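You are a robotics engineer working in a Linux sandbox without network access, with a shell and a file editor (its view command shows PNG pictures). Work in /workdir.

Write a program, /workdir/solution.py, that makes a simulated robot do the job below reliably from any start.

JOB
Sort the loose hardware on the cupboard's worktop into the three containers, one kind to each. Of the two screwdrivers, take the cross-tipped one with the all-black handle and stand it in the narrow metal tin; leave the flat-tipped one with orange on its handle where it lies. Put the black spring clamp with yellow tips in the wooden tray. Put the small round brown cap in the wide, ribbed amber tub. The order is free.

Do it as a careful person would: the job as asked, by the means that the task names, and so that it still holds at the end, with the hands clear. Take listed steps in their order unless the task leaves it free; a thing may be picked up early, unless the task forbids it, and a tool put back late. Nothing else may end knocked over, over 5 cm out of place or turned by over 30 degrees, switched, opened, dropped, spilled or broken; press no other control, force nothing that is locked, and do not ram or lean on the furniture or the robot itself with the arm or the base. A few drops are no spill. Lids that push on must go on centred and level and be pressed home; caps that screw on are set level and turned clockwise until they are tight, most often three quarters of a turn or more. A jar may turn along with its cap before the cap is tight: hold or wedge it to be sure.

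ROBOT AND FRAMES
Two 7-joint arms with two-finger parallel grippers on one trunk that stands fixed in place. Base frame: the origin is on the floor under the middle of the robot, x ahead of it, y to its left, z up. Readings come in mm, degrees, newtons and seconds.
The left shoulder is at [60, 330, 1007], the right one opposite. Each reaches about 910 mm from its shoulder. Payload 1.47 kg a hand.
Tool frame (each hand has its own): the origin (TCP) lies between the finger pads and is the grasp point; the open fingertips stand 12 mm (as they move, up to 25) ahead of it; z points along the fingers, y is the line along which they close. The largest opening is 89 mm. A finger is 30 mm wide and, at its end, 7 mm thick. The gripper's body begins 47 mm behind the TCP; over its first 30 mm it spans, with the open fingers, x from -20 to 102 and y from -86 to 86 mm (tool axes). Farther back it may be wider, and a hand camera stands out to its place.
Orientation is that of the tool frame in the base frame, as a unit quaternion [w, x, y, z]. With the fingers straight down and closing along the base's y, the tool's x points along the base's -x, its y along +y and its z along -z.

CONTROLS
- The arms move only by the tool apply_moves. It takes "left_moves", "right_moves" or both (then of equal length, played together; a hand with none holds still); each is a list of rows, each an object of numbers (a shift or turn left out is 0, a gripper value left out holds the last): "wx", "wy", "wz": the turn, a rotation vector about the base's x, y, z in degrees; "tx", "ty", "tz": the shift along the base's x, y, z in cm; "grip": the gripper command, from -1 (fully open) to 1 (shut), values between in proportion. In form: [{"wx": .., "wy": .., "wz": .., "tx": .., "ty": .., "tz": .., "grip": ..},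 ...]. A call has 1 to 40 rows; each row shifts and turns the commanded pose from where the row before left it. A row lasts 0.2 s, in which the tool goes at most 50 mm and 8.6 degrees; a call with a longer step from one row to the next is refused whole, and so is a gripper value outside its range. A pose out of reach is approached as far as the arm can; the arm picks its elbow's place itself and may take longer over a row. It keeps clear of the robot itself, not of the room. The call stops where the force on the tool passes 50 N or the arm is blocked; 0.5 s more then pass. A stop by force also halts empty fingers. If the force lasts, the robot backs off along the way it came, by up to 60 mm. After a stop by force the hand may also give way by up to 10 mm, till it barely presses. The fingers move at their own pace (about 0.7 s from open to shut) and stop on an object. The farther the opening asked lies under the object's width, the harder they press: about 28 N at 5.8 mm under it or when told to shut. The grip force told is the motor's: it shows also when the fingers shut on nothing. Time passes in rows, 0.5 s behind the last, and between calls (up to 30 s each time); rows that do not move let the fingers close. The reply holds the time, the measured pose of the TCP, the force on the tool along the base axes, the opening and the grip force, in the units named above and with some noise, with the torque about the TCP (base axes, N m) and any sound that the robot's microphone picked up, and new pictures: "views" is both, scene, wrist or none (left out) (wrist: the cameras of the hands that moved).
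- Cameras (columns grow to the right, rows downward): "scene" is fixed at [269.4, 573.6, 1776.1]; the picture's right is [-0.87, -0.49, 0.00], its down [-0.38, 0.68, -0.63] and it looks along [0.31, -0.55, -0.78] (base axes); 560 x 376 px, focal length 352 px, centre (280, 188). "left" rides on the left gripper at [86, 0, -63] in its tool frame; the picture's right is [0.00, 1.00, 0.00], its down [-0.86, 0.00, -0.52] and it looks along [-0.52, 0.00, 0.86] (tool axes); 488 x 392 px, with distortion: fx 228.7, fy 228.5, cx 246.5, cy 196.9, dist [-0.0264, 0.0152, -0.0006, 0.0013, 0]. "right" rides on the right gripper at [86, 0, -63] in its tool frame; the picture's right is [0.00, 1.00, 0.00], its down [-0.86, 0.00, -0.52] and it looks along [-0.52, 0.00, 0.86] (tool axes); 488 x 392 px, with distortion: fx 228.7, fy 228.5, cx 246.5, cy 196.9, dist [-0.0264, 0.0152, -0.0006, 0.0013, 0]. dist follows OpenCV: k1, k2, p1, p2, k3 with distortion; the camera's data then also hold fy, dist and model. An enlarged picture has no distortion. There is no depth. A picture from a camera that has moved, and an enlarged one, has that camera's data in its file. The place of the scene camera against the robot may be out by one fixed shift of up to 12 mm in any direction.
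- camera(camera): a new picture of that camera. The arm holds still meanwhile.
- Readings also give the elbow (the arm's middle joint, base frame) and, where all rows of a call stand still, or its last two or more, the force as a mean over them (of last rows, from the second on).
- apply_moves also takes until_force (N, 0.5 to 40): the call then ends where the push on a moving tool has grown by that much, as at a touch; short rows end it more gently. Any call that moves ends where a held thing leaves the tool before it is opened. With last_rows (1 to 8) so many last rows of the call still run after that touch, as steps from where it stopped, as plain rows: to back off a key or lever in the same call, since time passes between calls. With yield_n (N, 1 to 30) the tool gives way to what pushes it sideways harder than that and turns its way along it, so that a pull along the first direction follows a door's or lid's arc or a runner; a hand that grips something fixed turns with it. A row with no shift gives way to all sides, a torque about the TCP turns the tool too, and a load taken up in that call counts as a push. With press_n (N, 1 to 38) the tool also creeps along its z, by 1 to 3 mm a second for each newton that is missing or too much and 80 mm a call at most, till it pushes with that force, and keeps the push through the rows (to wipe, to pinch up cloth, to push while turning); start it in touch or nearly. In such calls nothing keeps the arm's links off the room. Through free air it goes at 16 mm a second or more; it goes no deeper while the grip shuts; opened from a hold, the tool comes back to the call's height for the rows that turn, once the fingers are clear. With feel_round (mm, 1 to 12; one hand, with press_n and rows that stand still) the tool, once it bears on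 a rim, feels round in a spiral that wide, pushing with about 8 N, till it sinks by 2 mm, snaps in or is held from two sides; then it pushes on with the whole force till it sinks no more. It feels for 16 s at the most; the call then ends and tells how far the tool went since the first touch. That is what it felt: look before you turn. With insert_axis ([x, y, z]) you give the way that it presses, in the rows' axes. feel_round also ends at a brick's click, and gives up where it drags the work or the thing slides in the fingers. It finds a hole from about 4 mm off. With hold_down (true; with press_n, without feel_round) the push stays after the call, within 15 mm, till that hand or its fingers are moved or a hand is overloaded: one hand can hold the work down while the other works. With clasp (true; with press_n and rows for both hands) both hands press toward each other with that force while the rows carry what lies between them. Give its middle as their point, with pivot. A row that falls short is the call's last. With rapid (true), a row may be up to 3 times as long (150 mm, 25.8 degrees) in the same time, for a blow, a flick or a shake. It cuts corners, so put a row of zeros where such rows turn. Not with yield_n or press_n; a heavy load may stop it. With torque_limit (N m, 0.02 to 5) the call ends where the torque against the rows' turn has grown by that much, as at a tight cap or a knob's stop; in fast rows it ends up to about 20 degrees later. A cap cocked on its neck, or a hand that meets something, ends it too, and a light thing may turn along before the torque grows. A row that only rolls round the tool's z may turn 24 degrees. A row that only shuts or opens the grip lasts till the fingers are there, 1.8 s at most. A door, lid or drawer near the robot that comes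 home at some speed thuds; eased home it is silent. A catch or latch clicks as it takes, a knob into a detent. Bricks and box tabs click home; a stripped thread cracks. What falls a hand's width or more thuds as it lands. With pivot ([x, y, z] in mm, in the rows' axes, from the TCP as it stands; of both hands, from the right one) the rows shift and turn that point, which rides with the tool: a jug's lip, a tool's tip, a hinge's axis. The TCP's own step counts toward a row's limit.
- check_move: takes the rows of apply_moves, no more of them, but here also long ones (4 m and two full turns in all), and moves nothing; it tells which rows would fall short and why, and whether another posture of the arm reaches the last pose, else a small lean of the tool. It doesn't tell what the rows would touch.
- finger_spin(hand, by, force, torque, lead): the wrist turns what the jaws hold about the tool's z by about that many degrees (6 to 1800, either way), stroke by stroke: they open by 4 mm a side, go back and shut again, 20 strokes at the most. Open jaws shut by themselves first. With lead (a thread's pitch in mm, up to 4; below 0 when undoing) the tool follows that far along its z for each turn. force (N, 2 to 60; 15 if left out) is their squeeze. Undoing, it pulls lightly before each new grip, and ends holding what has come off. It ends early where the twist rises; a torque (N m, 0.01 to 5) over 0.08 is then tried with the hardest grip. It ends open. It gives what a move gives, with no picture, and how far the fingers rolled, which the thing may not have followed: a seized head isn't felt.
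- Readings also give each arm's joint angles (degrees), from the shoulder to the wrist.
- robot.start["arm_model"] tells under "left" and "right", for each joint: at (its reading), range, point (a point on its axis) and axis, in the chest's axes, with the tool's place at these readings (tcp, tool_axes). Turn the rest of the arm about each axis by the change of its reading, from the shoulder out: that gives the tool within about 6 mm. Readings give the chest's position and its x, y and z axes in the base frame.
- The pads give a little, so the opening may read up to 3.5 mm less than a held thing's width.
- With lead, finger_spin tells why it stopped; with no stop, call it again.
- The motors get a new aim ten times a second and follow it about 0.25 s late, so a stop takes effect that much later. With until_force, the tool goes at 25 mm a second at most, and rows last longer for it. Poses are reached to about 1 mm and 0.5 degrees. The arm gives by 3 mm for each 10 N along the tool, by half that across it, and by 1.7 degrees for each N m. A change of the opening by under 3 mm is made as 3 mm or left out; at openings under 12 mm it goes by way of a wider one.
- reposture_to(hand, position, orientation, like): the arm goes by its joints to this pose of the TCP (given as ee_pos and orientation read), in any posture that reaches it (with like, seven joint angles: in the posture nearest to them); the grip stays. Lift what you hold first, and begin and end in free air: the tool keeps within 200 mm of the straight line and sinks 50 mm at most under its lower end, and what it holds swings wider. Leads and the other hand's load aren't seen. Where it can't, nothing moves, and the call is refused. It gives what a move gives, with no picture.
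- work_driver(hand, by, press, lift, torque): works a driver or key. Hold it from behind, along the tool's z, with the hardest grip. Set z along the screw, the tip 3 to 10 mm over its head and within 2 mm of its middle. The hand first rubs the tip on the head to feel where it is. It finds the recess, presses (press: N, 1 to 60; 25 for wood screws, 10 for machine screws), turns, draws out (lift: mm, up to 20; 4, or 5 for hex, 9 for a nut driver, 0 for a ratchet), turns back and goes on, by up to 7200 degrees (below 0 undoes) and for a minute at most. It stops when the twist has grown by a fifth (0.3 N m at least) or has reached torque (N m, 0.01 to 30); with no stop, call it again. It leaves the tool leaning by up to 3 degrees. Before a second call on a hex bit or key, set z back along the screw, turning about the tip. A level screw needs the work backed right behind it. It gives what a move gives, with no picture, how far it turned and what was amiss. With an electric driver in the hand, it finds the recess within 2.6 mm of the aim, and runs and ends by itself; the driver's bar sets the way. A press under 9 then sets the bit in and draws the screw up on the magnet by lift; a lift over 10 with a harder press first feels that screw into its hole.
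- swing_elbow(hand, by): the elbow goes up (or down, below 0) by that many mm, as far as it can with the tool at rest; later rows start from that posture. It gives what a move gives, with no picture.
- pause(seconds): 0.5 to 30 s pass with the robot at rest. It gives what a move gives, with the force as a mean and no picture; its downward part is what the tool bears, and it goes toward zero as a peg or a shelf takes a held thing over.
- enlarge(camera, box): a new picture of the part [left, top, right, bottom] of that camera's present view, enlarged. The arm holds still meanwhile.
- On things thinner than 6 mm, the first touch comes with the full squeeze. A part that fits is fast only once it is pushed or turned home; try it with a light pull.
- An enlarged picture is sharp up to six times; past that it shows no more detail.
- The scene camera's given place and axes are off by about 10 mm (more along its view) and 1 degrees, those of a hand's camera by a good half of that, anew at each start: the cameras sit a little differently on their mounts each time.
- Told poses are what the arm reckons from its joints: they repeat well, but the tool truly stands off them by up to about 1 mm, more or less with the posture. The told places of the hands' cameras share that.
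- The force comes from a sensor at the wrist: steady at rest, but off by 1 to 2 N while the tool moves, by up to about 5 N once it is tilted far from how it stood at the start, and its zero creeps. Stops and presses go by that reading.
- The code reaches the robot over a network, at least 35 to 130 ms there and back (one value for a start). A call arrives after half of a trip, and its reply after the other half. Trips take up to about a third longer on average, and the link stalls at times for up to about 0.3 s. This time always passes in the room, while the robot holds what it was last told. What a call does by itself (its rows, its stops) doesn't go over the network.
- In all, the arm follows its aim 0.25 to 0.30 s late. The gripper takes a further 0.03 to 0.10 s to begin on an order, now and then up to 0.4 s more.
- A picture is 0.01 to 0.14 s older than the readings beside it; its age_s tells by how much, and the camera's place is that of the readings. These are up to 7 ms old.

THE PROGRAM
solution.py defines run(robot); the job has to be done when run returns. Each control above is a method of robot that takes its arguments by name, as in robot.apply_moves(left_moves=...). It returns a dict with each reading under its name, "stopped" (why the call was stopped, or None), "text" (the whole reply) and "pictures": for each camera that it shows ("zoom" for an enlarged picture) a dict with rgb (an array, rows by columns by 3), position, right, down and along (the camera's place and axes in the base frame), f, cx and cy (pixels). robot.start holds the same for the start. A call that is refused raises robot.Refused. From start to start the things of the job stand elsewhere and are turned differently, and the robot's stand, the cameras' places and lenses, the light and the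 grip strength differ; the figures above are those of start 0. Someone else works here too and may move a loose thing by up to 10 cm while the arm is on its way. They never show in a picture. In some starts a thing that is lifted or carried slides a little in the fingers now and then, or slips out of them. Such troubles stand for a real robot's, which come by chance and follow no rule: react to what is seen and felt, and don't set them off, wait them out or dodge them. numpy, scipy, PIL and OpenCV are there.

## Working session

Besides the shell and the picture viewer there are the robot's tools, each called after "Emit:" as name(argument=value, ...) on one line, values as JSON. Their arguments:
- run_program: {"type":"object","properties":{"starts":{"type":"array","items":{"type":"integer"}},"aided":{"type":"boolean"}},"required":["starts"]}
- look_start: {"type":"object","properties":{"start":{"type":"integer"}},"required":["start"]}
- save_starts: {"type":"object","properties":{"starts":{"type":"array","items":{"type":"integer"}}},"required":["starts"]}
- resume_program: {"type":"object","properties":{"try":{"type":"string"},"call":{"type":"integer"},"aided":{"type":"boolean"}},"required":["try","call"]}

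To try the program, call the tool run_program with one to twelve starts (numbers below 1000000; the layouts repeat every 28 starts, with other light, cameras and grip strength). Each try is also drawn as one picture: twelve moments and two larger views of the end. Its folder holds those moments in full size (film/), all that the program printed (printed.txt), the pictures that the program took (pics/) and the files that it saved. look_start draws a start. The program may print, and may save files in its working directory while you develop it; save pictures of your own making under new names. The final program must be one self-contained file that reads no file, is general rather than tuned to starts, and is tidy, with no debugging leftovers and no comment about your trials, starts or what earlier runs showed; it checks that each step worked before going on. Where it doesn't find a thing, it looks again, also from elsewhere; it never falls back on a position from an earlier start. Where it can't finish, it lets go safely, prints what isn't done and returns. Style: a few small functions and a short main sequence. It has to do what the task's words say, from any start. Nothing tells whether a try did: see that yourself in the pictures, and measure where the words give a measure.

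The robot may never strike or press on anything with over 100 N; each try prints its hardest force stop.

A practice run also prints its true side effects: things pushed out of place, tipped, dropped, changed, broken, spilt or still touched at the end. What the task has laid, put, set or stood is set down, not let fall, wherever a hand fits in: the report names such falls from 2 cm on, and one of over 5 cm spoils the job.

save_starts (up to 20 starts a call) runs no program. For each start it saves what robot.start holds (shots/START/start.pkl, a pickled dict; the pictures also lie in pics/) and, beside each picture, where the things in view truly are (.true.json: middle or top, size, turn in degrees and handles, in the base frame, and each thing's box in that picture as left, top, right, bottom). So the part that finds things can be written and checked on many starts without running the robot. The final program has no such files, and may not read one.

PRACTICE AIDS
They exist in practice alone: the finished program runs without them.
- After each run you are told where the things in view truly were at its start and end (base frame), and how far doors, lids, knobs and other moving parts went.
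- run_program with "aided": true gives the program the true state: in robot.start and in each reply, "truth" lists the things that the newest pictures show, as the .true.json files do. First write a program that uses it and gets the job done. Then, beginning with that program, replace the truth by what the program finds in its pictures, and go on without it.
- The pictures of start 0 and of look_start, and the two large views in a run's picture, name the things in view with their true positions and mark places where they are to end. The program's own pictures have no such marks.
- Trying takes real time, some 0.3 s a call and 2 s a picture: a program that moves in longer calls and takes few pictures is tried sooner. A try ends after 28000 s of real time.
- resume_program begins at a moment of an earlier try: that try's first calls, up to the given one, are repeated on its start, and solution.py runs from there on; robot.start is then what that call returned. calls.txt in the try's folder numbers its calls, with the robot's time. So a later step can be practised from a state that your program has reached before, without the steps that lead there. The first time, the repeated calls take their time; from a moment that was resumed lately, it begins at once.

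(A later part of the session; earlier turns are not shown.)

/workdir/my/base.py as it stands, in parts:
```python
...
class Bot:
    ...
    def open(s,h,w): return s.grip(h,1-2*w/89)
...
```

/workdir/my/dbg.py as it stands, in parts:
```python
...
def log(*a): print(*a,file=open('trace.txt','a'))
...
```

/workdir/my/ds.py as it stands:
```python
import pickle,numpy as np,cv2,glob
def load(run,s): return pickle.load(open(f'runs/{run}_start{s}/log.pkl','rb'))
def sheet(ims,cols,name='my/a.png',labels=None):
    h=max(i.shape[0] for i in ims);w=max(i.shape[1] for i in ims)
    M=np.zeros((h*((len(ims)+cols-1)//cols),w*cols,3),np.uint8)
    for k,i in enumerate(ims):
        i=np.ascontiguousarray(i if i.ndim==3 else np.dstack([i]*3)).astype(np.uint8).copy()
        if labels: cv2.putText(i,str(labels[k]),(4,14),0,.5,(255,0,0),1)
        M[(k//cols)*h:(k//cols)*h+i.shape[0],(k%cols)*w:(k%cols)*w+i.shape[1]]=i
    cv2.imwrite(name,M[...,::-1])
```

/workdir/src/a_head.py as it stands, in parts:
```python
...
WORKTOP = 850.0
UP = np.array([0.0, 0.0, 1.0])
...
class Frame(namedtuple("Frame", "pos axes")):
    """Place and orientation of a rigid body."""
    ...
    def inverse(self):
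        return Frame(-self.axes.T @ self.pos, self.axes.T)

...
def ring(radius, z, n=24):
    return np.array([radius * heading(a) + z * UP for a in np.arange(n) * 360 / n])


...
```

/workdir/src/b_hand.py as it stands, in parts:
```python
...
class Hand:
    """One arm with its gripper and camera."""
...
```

Emit:
run_program(starts=[6,7,8,9,10,11,12,13,14,15,16,17], aided=true)

```text
start 6: the program ran to its end; ended at 193 s after 142 calls; force stops 0; side effects: none; picture: runs/008_start6/film.png
truly, at the start (base frame, mm): cross screwdriver middle [450.0, -180.0, 865.0], turned 95.0 degrees; swab tin top [654.0, -50.0, 853.0], turned 90.0 degrees; spring clamp middle [494.0, 262.0, 863.0], turned 148.0 degrees; wooden tray top [674.0, 130.0, 858.0], turned 88.0 degrees; lid middle [534.0, -200.0, 858.0], turned 90.0 degrees; swab tin middle [654.0, -50.0, 900.0], turned 90.0 degrees
truly, at the end (base frame, mm): cross screwdriver middle [651.0, -47.0, 955.0], turned 139.0 degrees; swab tin top [654.0, -50.0, 853.0], turned 90.0 degrees; spring clamp middle [643.0, 133.0, 871.0], turned 90.0 degrees; wooden tray top [674.0, 130.0, 858.0], turned 88.0 degrees; lid middle [747.0, -272.0, 870.0], turned 149.0 degrees; wax tub top [726.0, -274.0, 862.0], turned 36.0 degrees; swab tin middle [654.0, -50.0, 900.0], turned 90.0 degrees; wooden tray middle [674.0, 130.0, 875.0], turned 90.0 degrees; amber glue tub middle [726.0, -274.0, 907.0], turned 36.0 degrees; flat screwdriver middle [854.0, 50.0, 865.0], turned 90.0 degrees
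truly, parts that move: left glue cupboard door turns from 0 (shut) to 108 (open) degrees: 0 at the start, 0 to 0 on the way, 0 at the end; right glue cupboard door turns from 0 (shut) to 108 (open) degrees: 0 at the start, 0 to 0 on the way, 0 at the end
setback cap the right hand did not arrive (stopped in row 4 (right hand): the held thing left the tool; the commanded pose is now the measured one)
setback screwdriver the right hand did not arrive (stopped in row 6 (right hand): the held thing left the tool; the commanded pose is now the measured one)

start 7: the program ran to its end; ended at 205 s after 148 calls; force stops 0; side effects: none; picture: runs/008_start7/film.png
truly, at the start (base frame, mm): cross screwdriver middle [396.0, -206.0, 865.0], turned 96.0 degrees; swab tin top [590.0, -152.0, 853.0], turned 90.0 degrees; spring clamp middle [532.0, 208.0, 863.0], turned 4.0 degrees; wooden tray top [610.0, 28.0, 858.0], turned 88.0 degrees; lid middle [470.0, -302.0, 858.0], turned 90.0 degrees; wax tub top [630.0, -312.0, 862.0], turned 90.0 degrees; wooden tray middle [610.0, 28.0, 875.0], turned 90.0 degrees; swab tin middle [590.0, -152.0, 900.0], turned 90.0 degrees; amber glue tub middle [630.0, -312.0, 907.0], turned 90.0 degrees
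truly, at the end (base frame, mm): cross screwdriver middle [586.0, -153.0, 955.0], turned -151.0 degrees; swab tin top [590.0, -151.0, 853.0], turned 90.0 degrees; spring clamp middle [630.0, 37.0, 871.0], turned -90.0 degrees; wooden tray top [610.0, 28.0, 858.0], turned 88.0 degrees; lid middle [652.0, -313.0, 870.0], turned 130.0 degrees; wax tub top [631.0, -312.0, 862.0], turned 90.0 degrees; swab tin middle [590.0, -151.0, 900.0], turned 90.0 degrees; amber glue tub middle [631.0, -312.0, 907.0], turned 90.0 degrees; wooden tray middle [610.0, 28.0, 875.0], turned 90.0 degrees; flat screwdriver middle [790.0, -52.0, 865.0], turned 90.0 degrees
truly, parts that move: left glue cupboard door turns from 0 (shut) to 108 (open) degrees: 0 at the start, 0 to 0 on the way, 0 at the end; right glue cupboard door turns from 0 (shut) to 108 (open) degrees: 0 at the start, 0 to 0 on the way, 0 at the end
moved at low {'clamp': array([31., 45.,  0.])}
setback cap the right hand did not arrive (stopped in row 1 (right hand): the held thing left the tool; the commanded pose is now the measured one)
setback screwdriver the right hand did not arrive (stopped in row 5 (right hand): the held thing left the tool; the commanded pose is now the measured one)

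start 8: the program ran to its end; ended at 182 s after 131 calls; force stops 0; side effects: none; picture: runs/008_start8/film.png
truly, at the start (base frame, mm): cross screwdriver middle [517.0, 77.0, 865.0], turned 79.0 degrees; swab tin top [640.0, 42.0, 853.0], turned 90.0 degrees; spring clamp middle [463.0, 283.0, 864.0], turned -89.0 degrees; wooden tray top [660.0, 222.0, 858.0], turned 88.0 degrees; lid middle [520.0, -108.0, 858.0], turned 90.0 degrees; wax tub top [787.0, -156.0, 862.0], turned -128.0 degrees; swab tin middle [640.0, 42.0, 900.0], turned 90.0 degrees
truly, at the end (base frame, mm): cross screwdriver middle [641.0, 41.0, 955.0], turned -25.0 degrees; swab tin top [640.0, 42.0, 853.0], turned 90.0 degrees; spring clamp middle [674.0, 226.0, 871.0], turned -89.0 degrees; wooden tray top [660.0, 222.0, 858.0], turned 88.0 degrees; lid middle [816.0, -148.0, 870.0], turned 107.0 degrees; wax tub top [787.0, -156.0, 862.0], turned -129.0 degrees; swab tin middle [640.0, 42.0, 900.0], turned 90.0 degrees; wooden tray middle [660.0, 222.0, 875.0], turned 90.0 degrees; amber glue tub middle [787.0, -156.0, 907.0], turned -129.0 degrees; flat screwdriver middle [840.0, 142.0, 865.0], turned 90.0 degrees; teaspoon middle [550.0, -550.0, 857.0], turned 170.0 degrees
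truly, parts that move: left glue cupboard door turns from 0 (shut) to 108 (open) degrees: 0 at the start, 0 to 0 on the way, 0 at the end; right glue cupboard door turns from 0 (shut) to 108 (open) degrees: 0 at the start, 0 to 0 on the way, 0 at the end
setback cap the right hand did not arrive (stopped in row 1 (right hand): the held thing left the tool; the commanded pose is now the measured one)
moved at low {'screwdriver': array([-47.,  -3.,   0.])}

start 9: the program ran to its end; ended at 159 s after 107 calls; force stops 0; side effects: none; picture: runs/008_start9/film.png
truly, at the start (base frame, mm): cross screwdriver middle [510.0, 79.0, 865.0], turned 90.0 degrees; swab tin top [640.0, 59.0, 853.0], turned 90.0 degrees; spring clamp middle [479.0, 318.0, 863.0], turned 126.0 degrees; wooden tray top [660.0, 239.0, 858.0], turned 88.0 degrees; lid middle [520.0, -91.0, 858.0], turned 90.0 degrees; wax tub top [821.0, -219.0, 862.0], turned -12.0 degrees; swab tin middle [640.0, 59.0, 900.0], turned 90.0 degrees
truly, at the end (base frame, mm): cross screwdriver middle [632.0, 60.0, 955.0], turned 155.0 degrees; swab tin top [640.0, 59.0, 853.0], turned 90.0 degrees; spring clamp middle [628.0, 240.0, 871.0], turned 90.0 degrees; wooden tray top [661.0, 239.0, 858.0], turned 88.0 degrees; lid middle [863.0, -214.0, 870.0], turned 69.0 degrees; wax tub top [821.0, -219.0, 862.0], turned -12.0 degrees; swab tin middle [640.0, 59.0, 900.0], turned 90.0 degrees; wooden tray middle [661.0, 239.0, 875.0], turned 90.0 degrees; flat screwdriver middle [840.0, 159.0, 865.0], turned 90.0 degrees; teaspoon middle [550.0, -500.0, 857.0], turned 170.0 degrees
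truly, parts that move: left glue cupboard door turns from 0 (shut) to 108 (open) degrees: 0 at the start, 0 to 0 on the way, 0 at the end; right glue cupboard door turns from 0 (shut) to 108 (open) degrees: 0 at the start, 0 to 0 on the way, 0 at the end

start 10: the program ran to its end; ended at 158 s after 107 calls; force stops 0; side effects: none; picture: runs/008_start10/film.png
truly, at the start (base frame, mm): cross screwdriver middle [547.0, -251.0, 865.0], turned 82.0 degrees; swab tin top [750.0, -100.0, 853.0], turned 90.0 degrees; spring clamp middle [678.0, 299.0, 863.0], turned 9.0 degrees; wooden tray top [770.0, 80.0, 858.0], turned 88.0 degrees; lid middle [630.0, -250.0, 858.0], turned 90.0 degrees; wax tub top [766.0, -264.0, 862.0], turned -7.0 degrees
truly, at the end (base frame, mm): cross screwdriver middle [745.0, -102.0, 955.0], turned -161.0 degrees; swab tin top [750.0, -100.0, 853.0], turned 90.0 degrees; spring clamp middle [788.0, 78.0, 871.0], turned -92.0 degrees; wooden tray top [770.0, 80.0, 858.0], turned 88.0 degrees; lid middle [800.0, -261.0, 870.0], turned 126.0 degrees; wax tub top [766.0, -264.0, 862.0], turned -7.0 degrees; swab tin middle [750.0, -100.0, 900.0], turned 90.0 degrees; amber glue tub middle [766.0, -264.0, 907.0], turned -7.0 degrees; wooden tray middle [770.0, 80.0, 875.0], turned 90.0 degrees; flat screwdriver middle [950.0, 0.0, 865.0], turned 90.0 degrees
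truly, parts that move: right glue cupboard door turns from 0 (shut) to 108 (open) degrees: 0 at the start, 0 to 0 on the way, 0 at the end

start 11: the program ran to its end; ended at 158 s after 107 calls; force stops 0; side effects: none; picture: runs/008_start11/film.png
truly, at the start (base frame, mm): cross screwdriver middle [463.0, 48.0, 865.0], turned 83.0 degrees; swab tin top [590.0, -36.0, 853.0], turned 90.0 degrees; spring clamp middle [438.0, 316.0, 864.0], turned -163.0 degrees; wooden tray top [610.0, 144.0, 858.0], turned 88.0 degrees; lid middle [470.0, -186.0, 858.0], turned 90.0 degrees; swab tin middle [590.0, -36.0, 900.0], turned 90.0 degrees; wooden tray middle [610.0, 144.0, 875.0], turned 90.0 degrees
truly, at the end (base frame, mm): cross screwdriver middle [584.0, -39.0, 955.0], turned -151.0 degrees; swab tin top [589.0, -36.0, 853.0], turned 90.0 degrees; spring clamp middle [588.0, 144.0, 871.0], turned 91.0 degrees; wooden tray top [610.0, 144.0, 858.0], turned 88.0 degrees; lid middle [819.0, -340.0, 870.0], turned 122.0 degrees; swab tin middle [589.0, -36.0, 900.0], turned 90.0 degrees; wooden tray middle [610.0, 144.0, 875.0], turned 90.0 degrees; flat screwdriver middle [790.0, 64.0, 865.0], turned 90.0 degrees
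truly, parts that move: right glue cupboard door turns from 0 (shut) to 108 (open) degrees: 0 at the start, 0 to 0 on the way, 0 at the end; left glue cupboard door turns from 0 (shut) to 108 (open) degrees: 0 at the start, 0 to 0 on the way, 0 at the end

start 12: the program ran to its end; ended at 153 s after 107 calls; force stops 0; side effects: none; picture: runs/008_start12/film.png
truly, at the start (base frame, mm): cross screwdriver middle [460.0, -10.0, 865.0], turned -99.0 degrees; swab tin top [643.0, -50.0, 853.0], turned 90.0 degrees; spring clamp middle [420.0, 271.0, 864.0], turned -62.0 degrees; wooden tray top [663.0, 130.0, 858.0], turned 88.0 degrees; lid middle [523.0, -200.0, 858.0], turned 90.0 degrees; wax tub top [767.0, -292.0, 862.0], turned 103.0 degrees; wooden tray middle [663.0, 130.0, 875.0], turned 90.0 degrees; swab tin middle [643.0, -50.0, 900.0], turned 90.0 degrees
truly, at the end (base frame, mm): cross screwdriver middle [638.0, -48.0, 955.0], turned 141.0 degrees; swab tin top [643.0, -50.0, 853.0], turned 90.0 degrees; spring clamp middle [675.0, 132.0, 871.0], turned -90.0 degrees; wooden tray top [663.0, 130.0, 858.0], turned 88.0 degrees; lid middle [788.0, -290.0, 870.0], turned 123.0 degrees; wax tub top [768.0, -292.0, 862.0], turned 103.0 degrees; swab tin middle [643.0, -50.0, 900.0], turned 90.0 degrees; wooden tray middle [663.0, 130.0, 875.0], turned 90.0 degrees; flat screwdriver middle [843.0, 50.0, 865.0], turned 90.0 degrees; teaspoon middle [500.0, -550.0, 857.0], turned 170.0 degrees; amber glue tub middle [768.0, -292.0, 907.0], turned 103.0 degrees
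truly, parts that move: left glue cupboard door turns from 0 (shut) to 108 (open) degrees: 0 at the start, 0 to 0 on the way, 0 at the end; right glue cupboard door turns from 0 (shut) to 108 (open) degrees: 0 at the start, 0 to 0 on the way, 0 at the end

start 13: the program ran to its end; ended at 179 s after 115 calls; force stops 0; side effects: none; picture: runs/008_start13/film.png
truly, at the start (base frame, mm): cross screwdriver middle [484.0, -94.0, 865.0], turned -120.0 degrees; swab tin top [640.0, -111.0, 853.0], turned 90.0 degrees; spring clamp middle [479.0, 261.0, 863.0], turned 31.0 degrees; wooden tray top [660.0, 69.0, 858.0], turned 88.0 degrees; lid middle [520.0, -261.0, 858.0], turned 90.0 degrees; wax tub top [781.0, -287.0, 862.0], turned 4.0 degrees
truly, at the end (base frame, mm): cross screwdriver middle [637.0, -109.0, 955.0], turned 144.0 degrees; swab tin top [640.0, -111.0, 853.0], turned 90.0 degrees; spring clamp middle [681.0, 67.0, 871.0], turned -90.0 degrees; wooden tray top [660.0, 69.0, 858.0], turned 88.0 degrees; lid middle [802.0, -285.0, 870.0], turned 124.0 degrees; wax tub top [782.0, -287.0, 862.0], turned 4.0 degrees; swab tin middle [640.0, -111.0, 900.0], turned 90.0 degrees; wooden tray middle [660.0, 69.0, 875.0], turned 90.0 degrees; amber glue tub middle [782.0, -287.0, 907.0], turned 4.0 degrees; flat screwdriver middle [840.0, -11.0, 865.0], turned 90.0 degrees; teaspoon middle [550.0, -550.0, 857.0], turned 170.0 degrees
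truly, parts that move: left glue cupboard door turns from 0 (shut) to 108 (open) degrees: 0 at the start, 0 to 0 on the way, 0 at the end; right glue cupboard door turns from 0 (shut) to 108 (open) degrees: 0 at the start, 0 to 0 on the way, 0 at the end
moved at low {'clamp': array([46., -3.,  0.])}

start 14: the program ran to its end; ended at 170 s after 107 calls; force stops 0; side effects: none; picture: runs/008_start14/film.png
truly, at the start (base frame, mm): cross screwdriver middle [460.0, 24.0, 865.0], turned 90.0 degrees; swab tin top [590.0, 4.0, 853.0], turned 90.0 degrees; spring clamp middle [560.0, 358.0, 863.0], turned -160.0 degrees; wooden tray top [610.0, 184.0, 858.0], turned 88.0 degrees; lid middle [470.0, -146.0, 858.0], turned 90.0 degrees; swab tin middle [590.0, 4.0, 900.0], turned 90.0 degrees; wooden tray middle [610.0, 184.0, 875.0], turned 90.0 degrees
truly, at the end (base frame, mm): cross screwdriver middle [586.0, 1.0, 955.0], turned -146.0 degrees; swab tin top [590.0, 4.0, 853.0], turned 90.0 degrees; spring clamp middle [588.0, 182.0, 871.0], turned 90.0 degrees; wooden tray top [610.0, 184.0, 858.0], turned 88.0 degrees; lid middle [776.0, -248.0, 870.0], turned 111.0 degrees; swab tin middle [590.0, 4.0, 900.0], turned 90.0 degrees; wooden tray middle [610.0, 184.0, 875.0], turned 90.0 degrees; flat screwdriver middle [790.0, 104.0, 865.0], turned 90.0 degrees; amber glue tub middle [755.0, -250.0, 907.0], turned 69.0 degrees
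truly, parts that move: right glue cupboard door turns from 0 (shut) to 108 (open) degrees: 0 at the start, 0 to 0 on the way, 0 at the end

start 15: the program ran to its end; ended at 183 s after 124 calls; force stops 0; side effects: none; picture: runs/008_start15/film.png
truly, at the start (base frame, mm): cross screwdriver middle [483.0, 24.0, 865.0], turned -72.0 degrees; swab tin top [640.0, 7.0, 853.0], turned 90.0 degrees; spring clamp middle [531.0, 385.0, 863.0], turned 4.0 degrees; wooden tray top [660.0, 187.0, 858.0], turned 88.0 degrees; lid middle [520.0, -143.0, 858.0], turned 90.0 degrees; wax tub top [743.0, -172.0, 862.0], turned -171.0 degrees; wooden tray middle [660.0, 187.0, 875.0], turned 90.0 degrees; swab tin middle [640.0, 7.0, 900.0], turned 90.0 degrees
truly, at the end (base frame, mm): cross screwdriver middle [638.0, 9.0, 955.0], turned 155.0 degrees; swab tin top [641.0, 7.0, 853.0], turned 90.0 degrees; spring clamp middle [673.0, 191.0, 871.0], turned -89.0 degrees; wooden tray top [660.0, 187.0, 858.0], turned 88.0 degrees; lid middle [764.0, -167.0, 870.0], turned 116.0 degrees; wax tub top [744.0, -172.0, 862.0], turned -171.0 degrees; swab tin middle [641.0, 7.0, 900.0], turned 90.0 degrees; wooden tray middle [660.0, 187.0, 875.0], turned 90.0 degrees; amber glue tub middle [744.0, -172.0, 907.0], turned -171.0 degrees; flat screwdriver middle [840.0, 107.0, 865.0], turned 90.0 degrees; teaspoon middle [550.0, -550.0, 857.0], turned 170.0 degrees
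truly, parts that move: right glue cupboard door turns from 0 (shut) to 108 (open) degrees: 0 at the start, 0 to 0 on the way, 0 at the end
setback cap the right hand did not arrive (stopped in row 4 (right hand): the held thing left the tool; the commanded pose is now the measured one)

start 16: the program ran to its end; ended at 182 s after 115 calls; force stops 0; side effects: none; picture: runs/008_start16/film.png
truly, at the start (base frame, mm): cross screwdriver middle [487.0, -124.0, 865.0], turned 100.0 degrees; swab tin top [640.0, -167.0, 853.0], turned 90.0 degrees; spring clamp middle [507.0, 306.0, 863.0], turned 60.0 degrees; wooden tray top [660.0, 13.0, 858.0], turned 88.0 degrees; lid middle [520.0, -317.0, 858.0], turned 90.0 degrees; wax tub top [796.0, -298.0, 862.0], turned 7.0 degrees; swab tin middle [640.0, -167.0, 900.0], turned 90.0 degrees; wooden tray middle [660.0, 13.0, 875.0], turned 90.0 degrees
truly, at the end (base frame, mm): cross screwdriver middle [633.0, -169.0, 955.0], turned -164.0 degrees; swab tin top [638.0, -167.0, 853.0], turned 90.0 degrees; spring clamp middle [638.0, 13.0, 871.0], turned 90.0 degrees; wooden tray top [660.0, 13.0, 858.0], turned 88.0 degrees; lid middle [817.0, -296.0, 870.0], turned 107.0 degrees; wax tub top [796.0, -298.0, 862.0], turned 7.0 degrees; swab tin middle [638.0, -167.0, 900.0], turned 90.0 degrees; wooden tray middle [660.0, 13.0, 875.0], turned 90.0 degrees; amber glue tub middle [796.0, -298.0, 907.0], turned 7.0 degrees; flat screwdriver middle [840.0, -67.0, 865.0], turned 90.0 degrees
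truly, parts that move: left glue cupboard door turns from 0 (shut) to 108 (open) degrees: 0 at the start, 0 to 0 on the way, 0 at the end; right glue cupboard door turns from 0 (shut) to 108 (open) degrees: 0 at the start, 0 to 0 on the way, 0 at the end
moved at low {'clamp': array([ 14., -53.,   0.])}

start 17: the program ran to its end; ended at 187 s after 122 calls; force stops 0; side effects: none; picture: runs/008_start17/film.png
truly, at the start (base frame, mm): cross screwdriver middle [479.0, -4.0, 865.0], turned 77.0 degrees; swab tin top [640.0, -41.0, 853.0], turned 90.0 degrees; spring clamp middle [459.0, 199.0, 864.0], turned -78.0 degrees; wooden tray top [660.0, 139.0, 858.0], turned 88.0 degrees; lid middle [520.0, -191.0, 858.0], turned 90.0 degrees; wax tub top [740.0, -242.0, 862.0], turned -111.0 degrees; swab tin middle [640.0, -41.0, 900.0], turned 90.0 degrees
truly, at the end (base frame, mm): cross screwdriver middle [635.0, -48.0, 955.0], turned -142.0 degrees; swab tin top [640.0, -41.0, 853.0], turned 90.0 degrees; spring clamp middle [673.0, 143.0, 871.0], turned -90.0 degrees; wooden tray top [660.0, 139.0, 858.0], turned 88.0 degrees; lid middle [762.0, -239.0, 870.0], turned 127.0 degrees; wax tub top [742.0, -242.0, 862.0], turned -111.0 degrees; swab tin middle [640.0, -41.0, 900.0], turned 90.0 degrees; amber glue tub middle [742.0, -242.0, 907.0], turned -111.0 degrees; wooden tray middle [660.0, 139.0, 875.0], turned 90.0 degrees; flat screwdriver middle [840.0, 59.0, 865.0], turned 90.0 degrees
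truly, parts that move: left glue cupboard door turns from 0 (shut) to 108 (open) degrees: 0 at the start, 0 to 0 on the way, 0 at the end; right glue cupboard door turns from 0 (shut) to 108 (open) degrees: 0 at the start, 0 to 0 on the way, 0 at the end
setback screwdriver the right hand did not arrive (stopped in row 2 (right hand): the held thing left the tool; the commanded pose is now the measured one)
```

```bash
cd /workdir && for s in 6 7 8 15 17; do echo "== $s"; grep -B3 -A9 SETBACK runs/008_start$s/trace.txt | grep -E "INHAND|SETBACK|now|held thing" | sed -e 's/j \[[^]]*\]//' -e "s/'handles.*//" -e "s/'size': [^]]*],//" | cut -c1-150; done; python - <<'E'
import glob,re,numpy as np
print('slides')
for f in sorted(glob.glob('runs/00[78]_start*/trace.txt')):
    seq=[]
    for l in list(open(f))+['INHAND closed x [0 0 0] yaw 0 tilt 0 z']:
        m=re.search(r'INHAND (\w+) (\w+) \[(.*?)\] yaw (\S+) tilt (\S+)',l)
        if m:
            if m[1]=='closed' and seq:
                P=np.array([s[2] for s in seq]); 
                if np.ptp(P,axis=0).max()>3.5: print(f[5:17],seq[0][1],' '.join(f"{s[0][0]}{tuple(int(v) for v in s[2])}y{s[3]}t{s[4]}" for s in seq))
                seq=[]
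            seq.append((m[1],m[2],np.array(m[3].split(),float),m[4],m[5]))
E
```

```text
== 6
   INHAND lifted cap [-5.  0. 22.] yaw 120 tilt 0 z [880.0, 896.0]
#54 t=76.5 r n=4   [ 531. -199. 1015.]  w 3.6 F [-1.0, 0.5, -0.4] stopped in row 4 (right hand): the held thing left the tool; the commanded pose is n
SETBACK the right hand did not arrive (stopped in row 4 (right hand): the held thing left the tool; the commanded pose is now the measured one)
  now {'name': 'lid', 'centre': [513.0, -185.0, 858.0],  'yaw': 114.0, 'tilt': 180, 'foot_top_z': [850.0, 866.0]}
   INHAND carry screwdriver [-20.  -0.  20.] yaw 0 tilt 0 z [1077.0, 1108.0]
#105 t=144.1 r n=19   [ 505. -127. 1105.]  w 0.0 F [0.1, -0.2, -0.1] stopped in row 6 (right hand): the held thing left the tool; the commanded pose i
SETBACK the right hand did not arrive (stopped in row 6 (right hand): the held thing left the tool; the commanded pose is now the measured one)
  now {'name': 'cross screwdriver', 'centre': [436.0, -81.0, 866.0],  'yaw': 58.0, 'tilt': 43, 'foot_top_z': [840.0, 891.0], 
== 7
   INHAND lifted cap [-10.   4.  52.] yaw 128 tilt 2 z [850.0, 867.0]
#61 t=87.3 r n=4   [ 468. -300.  917.]  w 0.0 F [0.5, 0.4, 0.2] stopped in row 1 (right hand): the held thing left the tool; the commanded pose is now
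SETBACK the right hand did not arrive (stopped in row 1 (right hand): the held thing left the tool; the commanded pose is now the measured one)
  now {'name': 'lid', 'centre': [469.0, -307.0, 858.0],  'yaw': 83.0, 'tilt': 0, 'foot_top_z': [850.0, 866.0]}
   INHAND lifted screwdriver [-19.  -1.  22.] yaw 1 tilt 1 z [879.0, 911.0]
#110 t=153.9 r n=7   [ 394. -181. 1038.]  w 0.0 F [0.0, -0.6, 0.4] stopped in row 5 (right hand): the held thing left the tool; the commanded pose is 
SETBACK the right hand did not arrive (stopped in row 5 (right hand): the held thing left the tool; the commanded pose is now the measured one)
  now {'name': 'cross screwdriver', 'centre': [399.0, -178.0, 865.0],  'yaw': 98.0, 'tilt': 22, 'foot_top_z': [844.0, 886.0], 
== 8
   INHAND lifted cap [-3. -0. 54.] yaw 94 tilt 0 z [850.0, 866.0]
#54 t=77.3 r n=4   [ 517. -106.  912.]  w 0.0 F [-0.6, -0.6, -1.7] stopped in row 1 (right hand): the held thing left the tool; the commanded pose is 
SETBACK the right hand did not arrive (stopped in row 1 (right hand): the held thing left the tool; the commanded pose is now the measured one)
  now {'name': 'lid', 'centre': [531.0, -111.0, 858.0],  'yaw': 79.0, 'tilt': 0, 'foot_top_z': [850.0, 866.0]}
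== 15
   INHAND lifted cap [-3. -1. 20.] yaw 120 tilt 0 z [881.0, 897.0]
#54 t=82.5 r n=4   [ 518. -142. 1014.]  w 0.0 F [0.5, 0.1, 0.7] stopped in row 4 (right hand): the held thing left the tool; the commanded pose is now
SETBACK the right hand did not arrive (stopped in row 4 (right hand): the held thing left the tool; the commanded pose is now the measured one)
  now {'name': 'lid', 'centre': [472.0, -149.0, 858.0],  'yaw': 88.0, 'tilt': 0, 'foot_top_z': [850.0, 866.0]}
== 17
   INHAND closed screwdriver [-19.   0.  21.] yaw 0 tilt 2 z [849.0, 882.0]
#84 t=132.5 r n=2   [484.  20. 909.]  w 0.0 F [0.1, 0.2, -0.5] stopped in row 2 (right hand): the held thing left the tool; the commanded pose is now 
SETBACK the right hand did not arrive (stopped in row 2 (right hand): the held thing left the tool; the commanded pose is now the measured one)
  now {'name': 'cross screwdriver', 'centre': [483.0, 0.0, 865.0],  'yaw': 77.0, 'tilt': 22, 'foot_top_z': [844.0, 886.0], 
slides
007_start1/t clamp c(-37, 3, 13)y-167t1 l(-36, 3, 23)y-167t19 c(-36, 3, 23)y-166t18 c(-35, 2, 20)y-165t9 c(-36, 3, 19)y-165t9 d(-36, 3, 15)y-166t2
008_start7/t clamp c(-11, -22, 13)y0t1 l(-12, -22, 13)y0t1 c(-11, -22, 12)y0t1 c(-17, -22, 14)y1t3 c(-17, -22, 15)y1t4 d(-22, -21, 15)y0t4
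008_start7/t cap c(-5, 1, 22)y135t0 l(-10, 4, 52)y128t2
008_start8/t cap c(-5, 0, 21)y105t0 l(-3, 0, 54)y94t0
```

```bash
cd /workdir && cat > my/v1.py <<'E'
import sys;sys.path.insert(0,'my')
from ds import *
L=load(sys.argv[1],sys.argv[2]); print(len(L))
idx=[int(a) for a in sys.argv[3].split(',')] if len(sys.argv)>3 else range(len(L))
sc=float(sys.argv[4]) if len(sys.argv)>4 else .5
sheet([cv2.resize(L[i]['pic']['rgb'],None,fx=sc,fy=sc,interpolation=cv2.INTER_AREA) for i in idx],int(3.3/sc),labels=[f"{i} {L[i]['cam'][0]} #{L[i]['n']}" for i in idx])
E
python my/v1.py 008 9
```

```text
40
```

View /workdir/my/a.png

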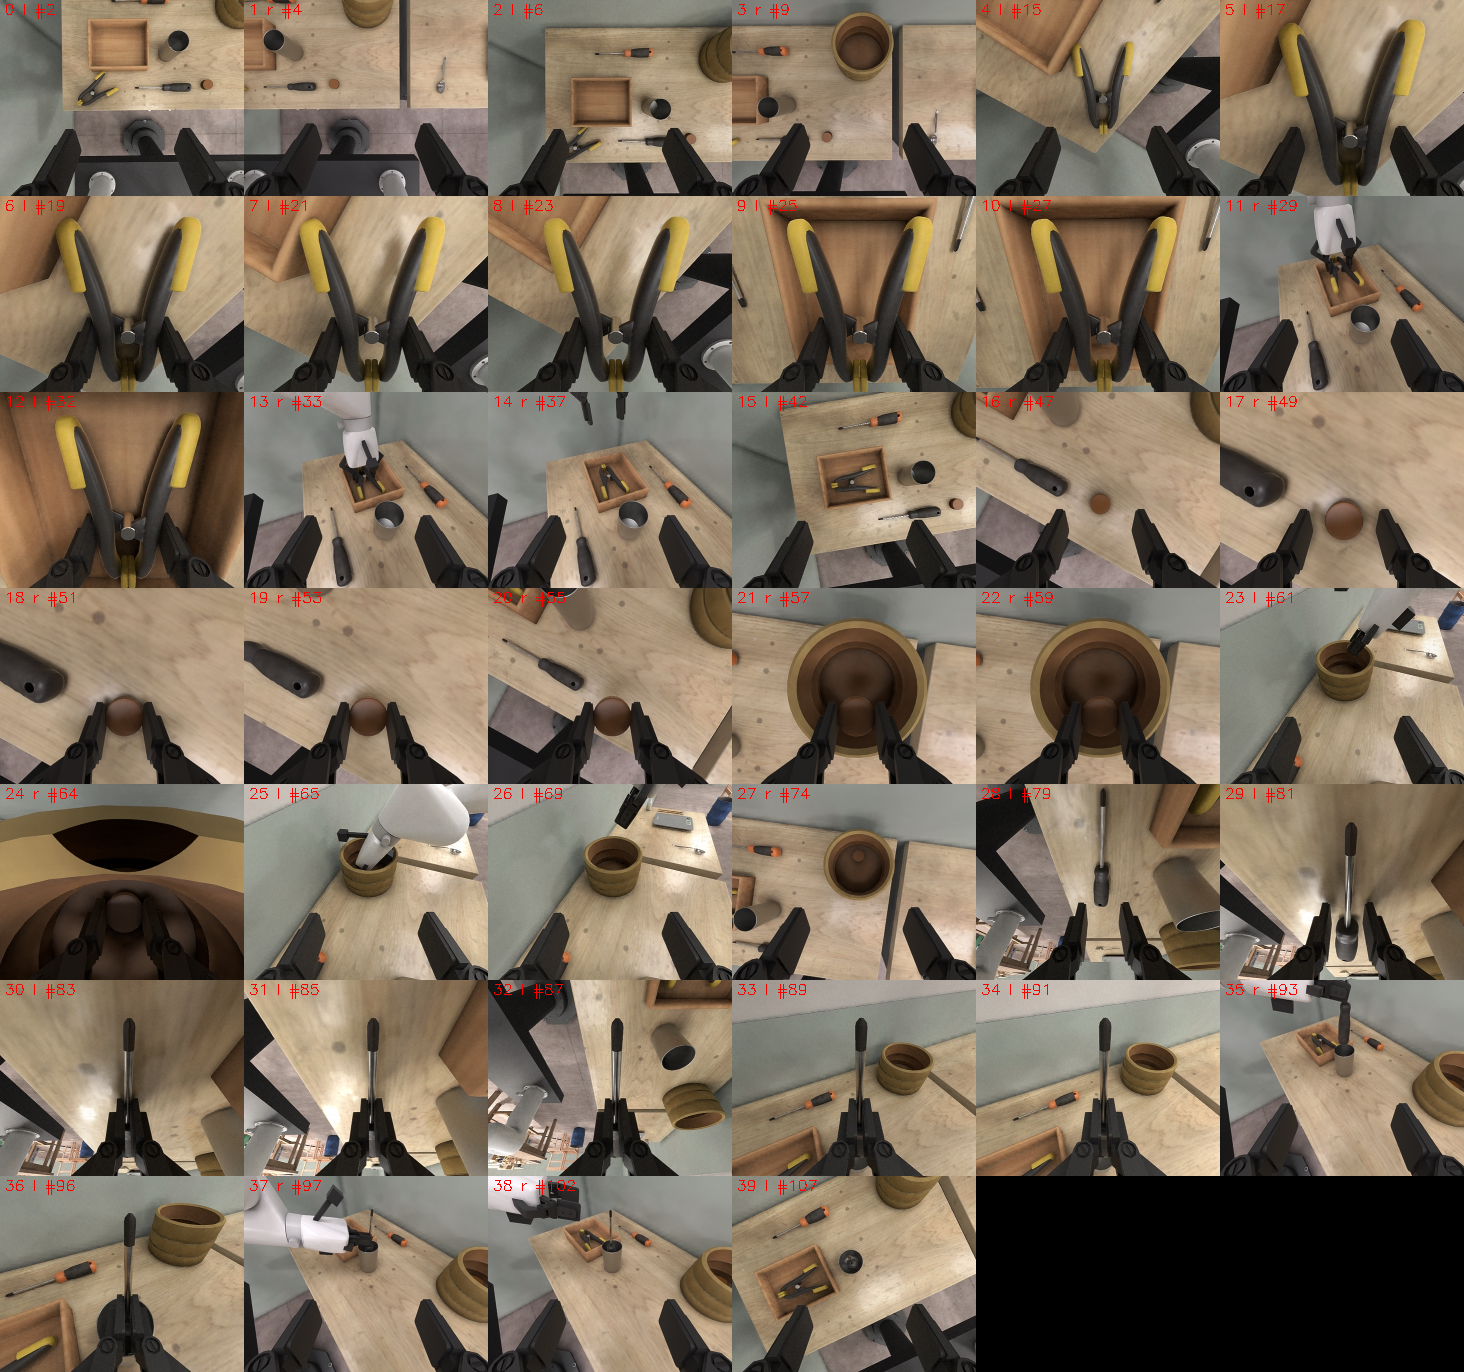

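```bash
cd /workdir && cat > src/c_sight.py <<'E'


# ---------------------------------------------------------------- the things

def wall(a, b, half, height, foot=0):
    """Corner points of an upright wall from a to b with round ends."""
    return np.vstack([ring(half, z, 24 if half > 12 else 8) + (*end, 0) for end in (a, b) for z in (foot, height)])


def turned(*profile):
    """Corner points of a round part of a screwdriver, from its (x, radius) pairs."""
    return np.vstack([ring(radius, x, 12)[:, ::-1] + SHAFT_HEIGHT * UP for x, radius in profile])


def both_arms(*walls):
    return [((a, side * b), (c, side * d), *size) for (a, b), (c, d), *size in walls for side in (1, -1)]


SHAFT_HEIGHT = 15.5
BUTT = np.array([-106.0, 0.0, SHAFT_HEIGHT])
MIDDLE = (0, 0), (0, 0)

# The room that each thing takes up, as walls in its own frame: x points to a tool's tip, z up from the worktop.
SOLIDS = {
    "tub": [(*MIDDLE, 92, 115)],
    "tray": both_arms(((-101, 81), (101, 81), 4, 50)) + [((x, -81), (x, 81), 4, 50) for x in (-101, 101)],
    "tin": [(*MIDDLE, 32, 100)],
    "clamp": both_arms(((-79, 41), (-43, 36), 8, 26), ((-60, 32), (-10, 21), 8, 26), ((-10, 21), (30, 20), 7, 26),
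                       ((30, 20), (63, 2), 7, 26), ((0, 0), (0, 20), 10, 26)),
    "flat screwdriver": [((-90, 0), (-15, 0), 17, 31), ((0, 0), (96, 0), 3, 19)],
    "screwdriver": [((-90, 0), (-15, 0), 17, 31), ((0, 0), (96, 0), 3, 19)],
    "cap": [(*MIDDLE, 19, 16)],
}
FLOOR = {"tin": 3.0, "tray": 8.0, "tub": 12.0}

# What the cameras see of each thing: convex pieces by colour.
LOOKS = {
    "tub": {"brown": [np.vstack([ring(radius, z, 32) for radius, z in ((86, 0), (91, 20), (91, 100), (86, 115))])]},
    "tray": {"brown": [np.array(list(product((-105, 105), (-85, 85), (0, 50))))]},
    "tin": {"black": [ring(31, 100)]},
    "clamp": {"black": [wall(*w) for w in both_arms(((-68, 33), (-30, 26), 5, 21, 4), ((-30, 26), (0, 20), 7, 21, 4),
                                                     ((0, 20), (28, 19), 7, 21, 4), ((28, 19), (44, 12), 6, 21, 4))],
              "yellow": [wall(*w) for w in both_arms(((-80, 41), (-42, 37), 6, 22, 3), ((53, 3), (67, 3), 4, 20, 5))]},
    "flat screwdriver": {"orange": [turned((-106, 9), (-98, 16), (-82, 16)), turned((-24, 12), (-5, 14), (0, 8))],
                         "black": [turned((-82, 16), (-45, 16), (-24, 12))],
                         "grey": [turned((0, 3), (98, 3))]},
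    "screwdriver": {"black": [turned((-106, 9), (-98, 16), (-45, 16), (-22, 12)), turned((-22, 12), (-5, 14), (0, 8)),
                              turned((84, 3), (98, 3))],
                    "grey": [turned((0, 3), (84, 3))]},
    "cap": {"red-brown": [wall(*MIDDLE, 19, 16)]},
}


# ---------------------------------------------------------------- pictures

def ramp(value, low, high):
    return np.clip((value - low) / (high - low), 0, 1)


def blur(image, sigma):
    return cv2.GaussianBlur(image, (0, 0), sigma)


def silhouette(outlines, shape):
    """A picture that is 1 inside the convex hulls of these sets of pixels."""
    mask = np.zeros(shape, np.uint8)
    for pixels in outlines:
        if len(pixels) > 2:
            cv2.fillConvexPoly(mask, cv2.convexHull(np.round(16 * pixels).astype(np.int32)), 255, cv2.LINE_AA, 4)
    return mask.astype(np.float32) / 255


class View:
    """A picture from a hand's camera, sorted into colours by comparing it with the wood of the worktop."""

    def __init__(self, picture, hand, robot_parts):
        self.hand = hand
        self.told = Frame(np.array(picture["position"]), np.c_[picture["right"], picture["down"], picture["along"]])
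        self.focal, self.centre = picture["f"], np.array([picture["cx"], picture["cy"]]) - 0.5
        logs = np.log(blur(picture["rgb"].astype(np.float32), 0.8) + 4)
        self.shape = logs.shape[:2]
        light, tint = logs.mean(axis=2), logs[..., :2] - logs[..., 1:]
        if hand.wood_tint is None:
            hand.wood_tint = np.median(self.sample(tint, grid(520, 800, -300, 300, 4, WORKTOP), np.nan).reshape(-1, 2), axis=0)
        self.robot_parts = robot_parts
        red, gold = np.moveaxis(tint - hand.wood_tint, 2, 0)
        woody = (abs(red) < 0.06) & (abs(gold) < 0.1) & (light > np.median(light))
        self.light = light = light - (np.median(light[woody]) if woody.mean() > 0.02 else np.percentile(light, 90))
        warmth = red + gold
        self.colours = {
            "wood": ((abs(red) < 0.07) & (abs(gold) < 0.13) & (light > -0.6)).astype(np.float32),
            "grey": ramp(-warmth, 0.03, 0.15),
            "black": ramp(-light, 0.3, 0.75) * ramp(-warmth, -0.15, 0.05),
            "brown": ramp(warmth, 0.08, 0.24),
            "red-brown": ramp(red, 0.06, 0.22) * ramp(-red, -0.55, -0.4),
            "yellow": ramp(gold - red, 0.15, 0.4),
            "orange": ramp(red, 0.3, 0.5),
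        }

    @property
    def camera(self):
        return self.told @ small_move(self.hand.mount_error)

    def pixels(self, points, camera=None):
        local = (camera or self.camera).inverse()(points)
        return self.centre + self.focal * local[..., :2] / np.maximum(local[..., 2:], 3)

    def on_worktop(self, pixels, camera):
        rays = np.c_[(pixels - self.centre) / self.focal, np.ones(len(pixels))] @ camera.axes.T
        return camera.pos + rays * (WORKTOP - camera.pos[2]) / rays[:, 2:]

    def sample(self, image, points, outside=0.0):
        pixels = self.pixels(points).astype(np.float32)
        return cv2.remap(image, pixels, None, cv2.INTER_LINEAR, borderValue=(outside,) * 4)
E
cat > my/ov.py <<'E'
import sys;sys.path.insert(0,'my')
from ds import *
src=''.join(open(f'src/{n}.py').read() for n in('a_head','b_hand','c_sight'))
exec(src+'''
def small_move(v): return Frame(np.asarray(v[:3],float),Rotation.from_rotvec(v[3:6],degrees=True).as_matrix())
def grid(x0,x1,y0,y1,step,z):
    x,y=np.meshgrid(np.arange(x0,x1,step),np.arange(y0,y1,step),indexing='ij'); return np.dstack([x,y,np.full(x.shape,z)])
''')
cal=pickle.load(open('my/cal.pkl','rb'))
s=int(sys.argv[1]); L=load('008',s)
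H={h:Hand(None,h,{}) for h in('left','right')}
for h in H:
    H[h].mount_error=cal[s,h][:6]; e=[e for e in L if e['cam']==h][1]
    v=View.__new__(View); H[h].wood_tint=np.zeros(2,'f4'); v=View(e['pic'],H[h],[])
    logs=np.log(blur(e['pic']['rgb'].astype('f4'),.8)+4); H[h].wood_tint=np.nanmedian(v.sample(logs[...,:2]-logs[...,1:],grid(520,800,-300,300,4,850),np.nan).reshape(-1,2),0)
ims=[]
for i in map(int,sys.argv[2].split(',')):
    v=View(L[i]['pic'],H[L[i]['cam']],[]); c=v.colours
    ims+=[L[i]['pic']['rgb'],255*np.dstack([c['brown'],c['grey']*.5,c['black']]),255*np.dstack([c['red-brown'],c['yellow'],c['orange']])]
sheet([cv2.resize(i,None,fx=.55,fy=.55,interpolation=cv2.INTER_AREA) for i in ims],6)
E
python my/ov.py 9 0,3,5,9,12,11,15,17,21,27,28,29,35,39
```

```text
(no output)
```

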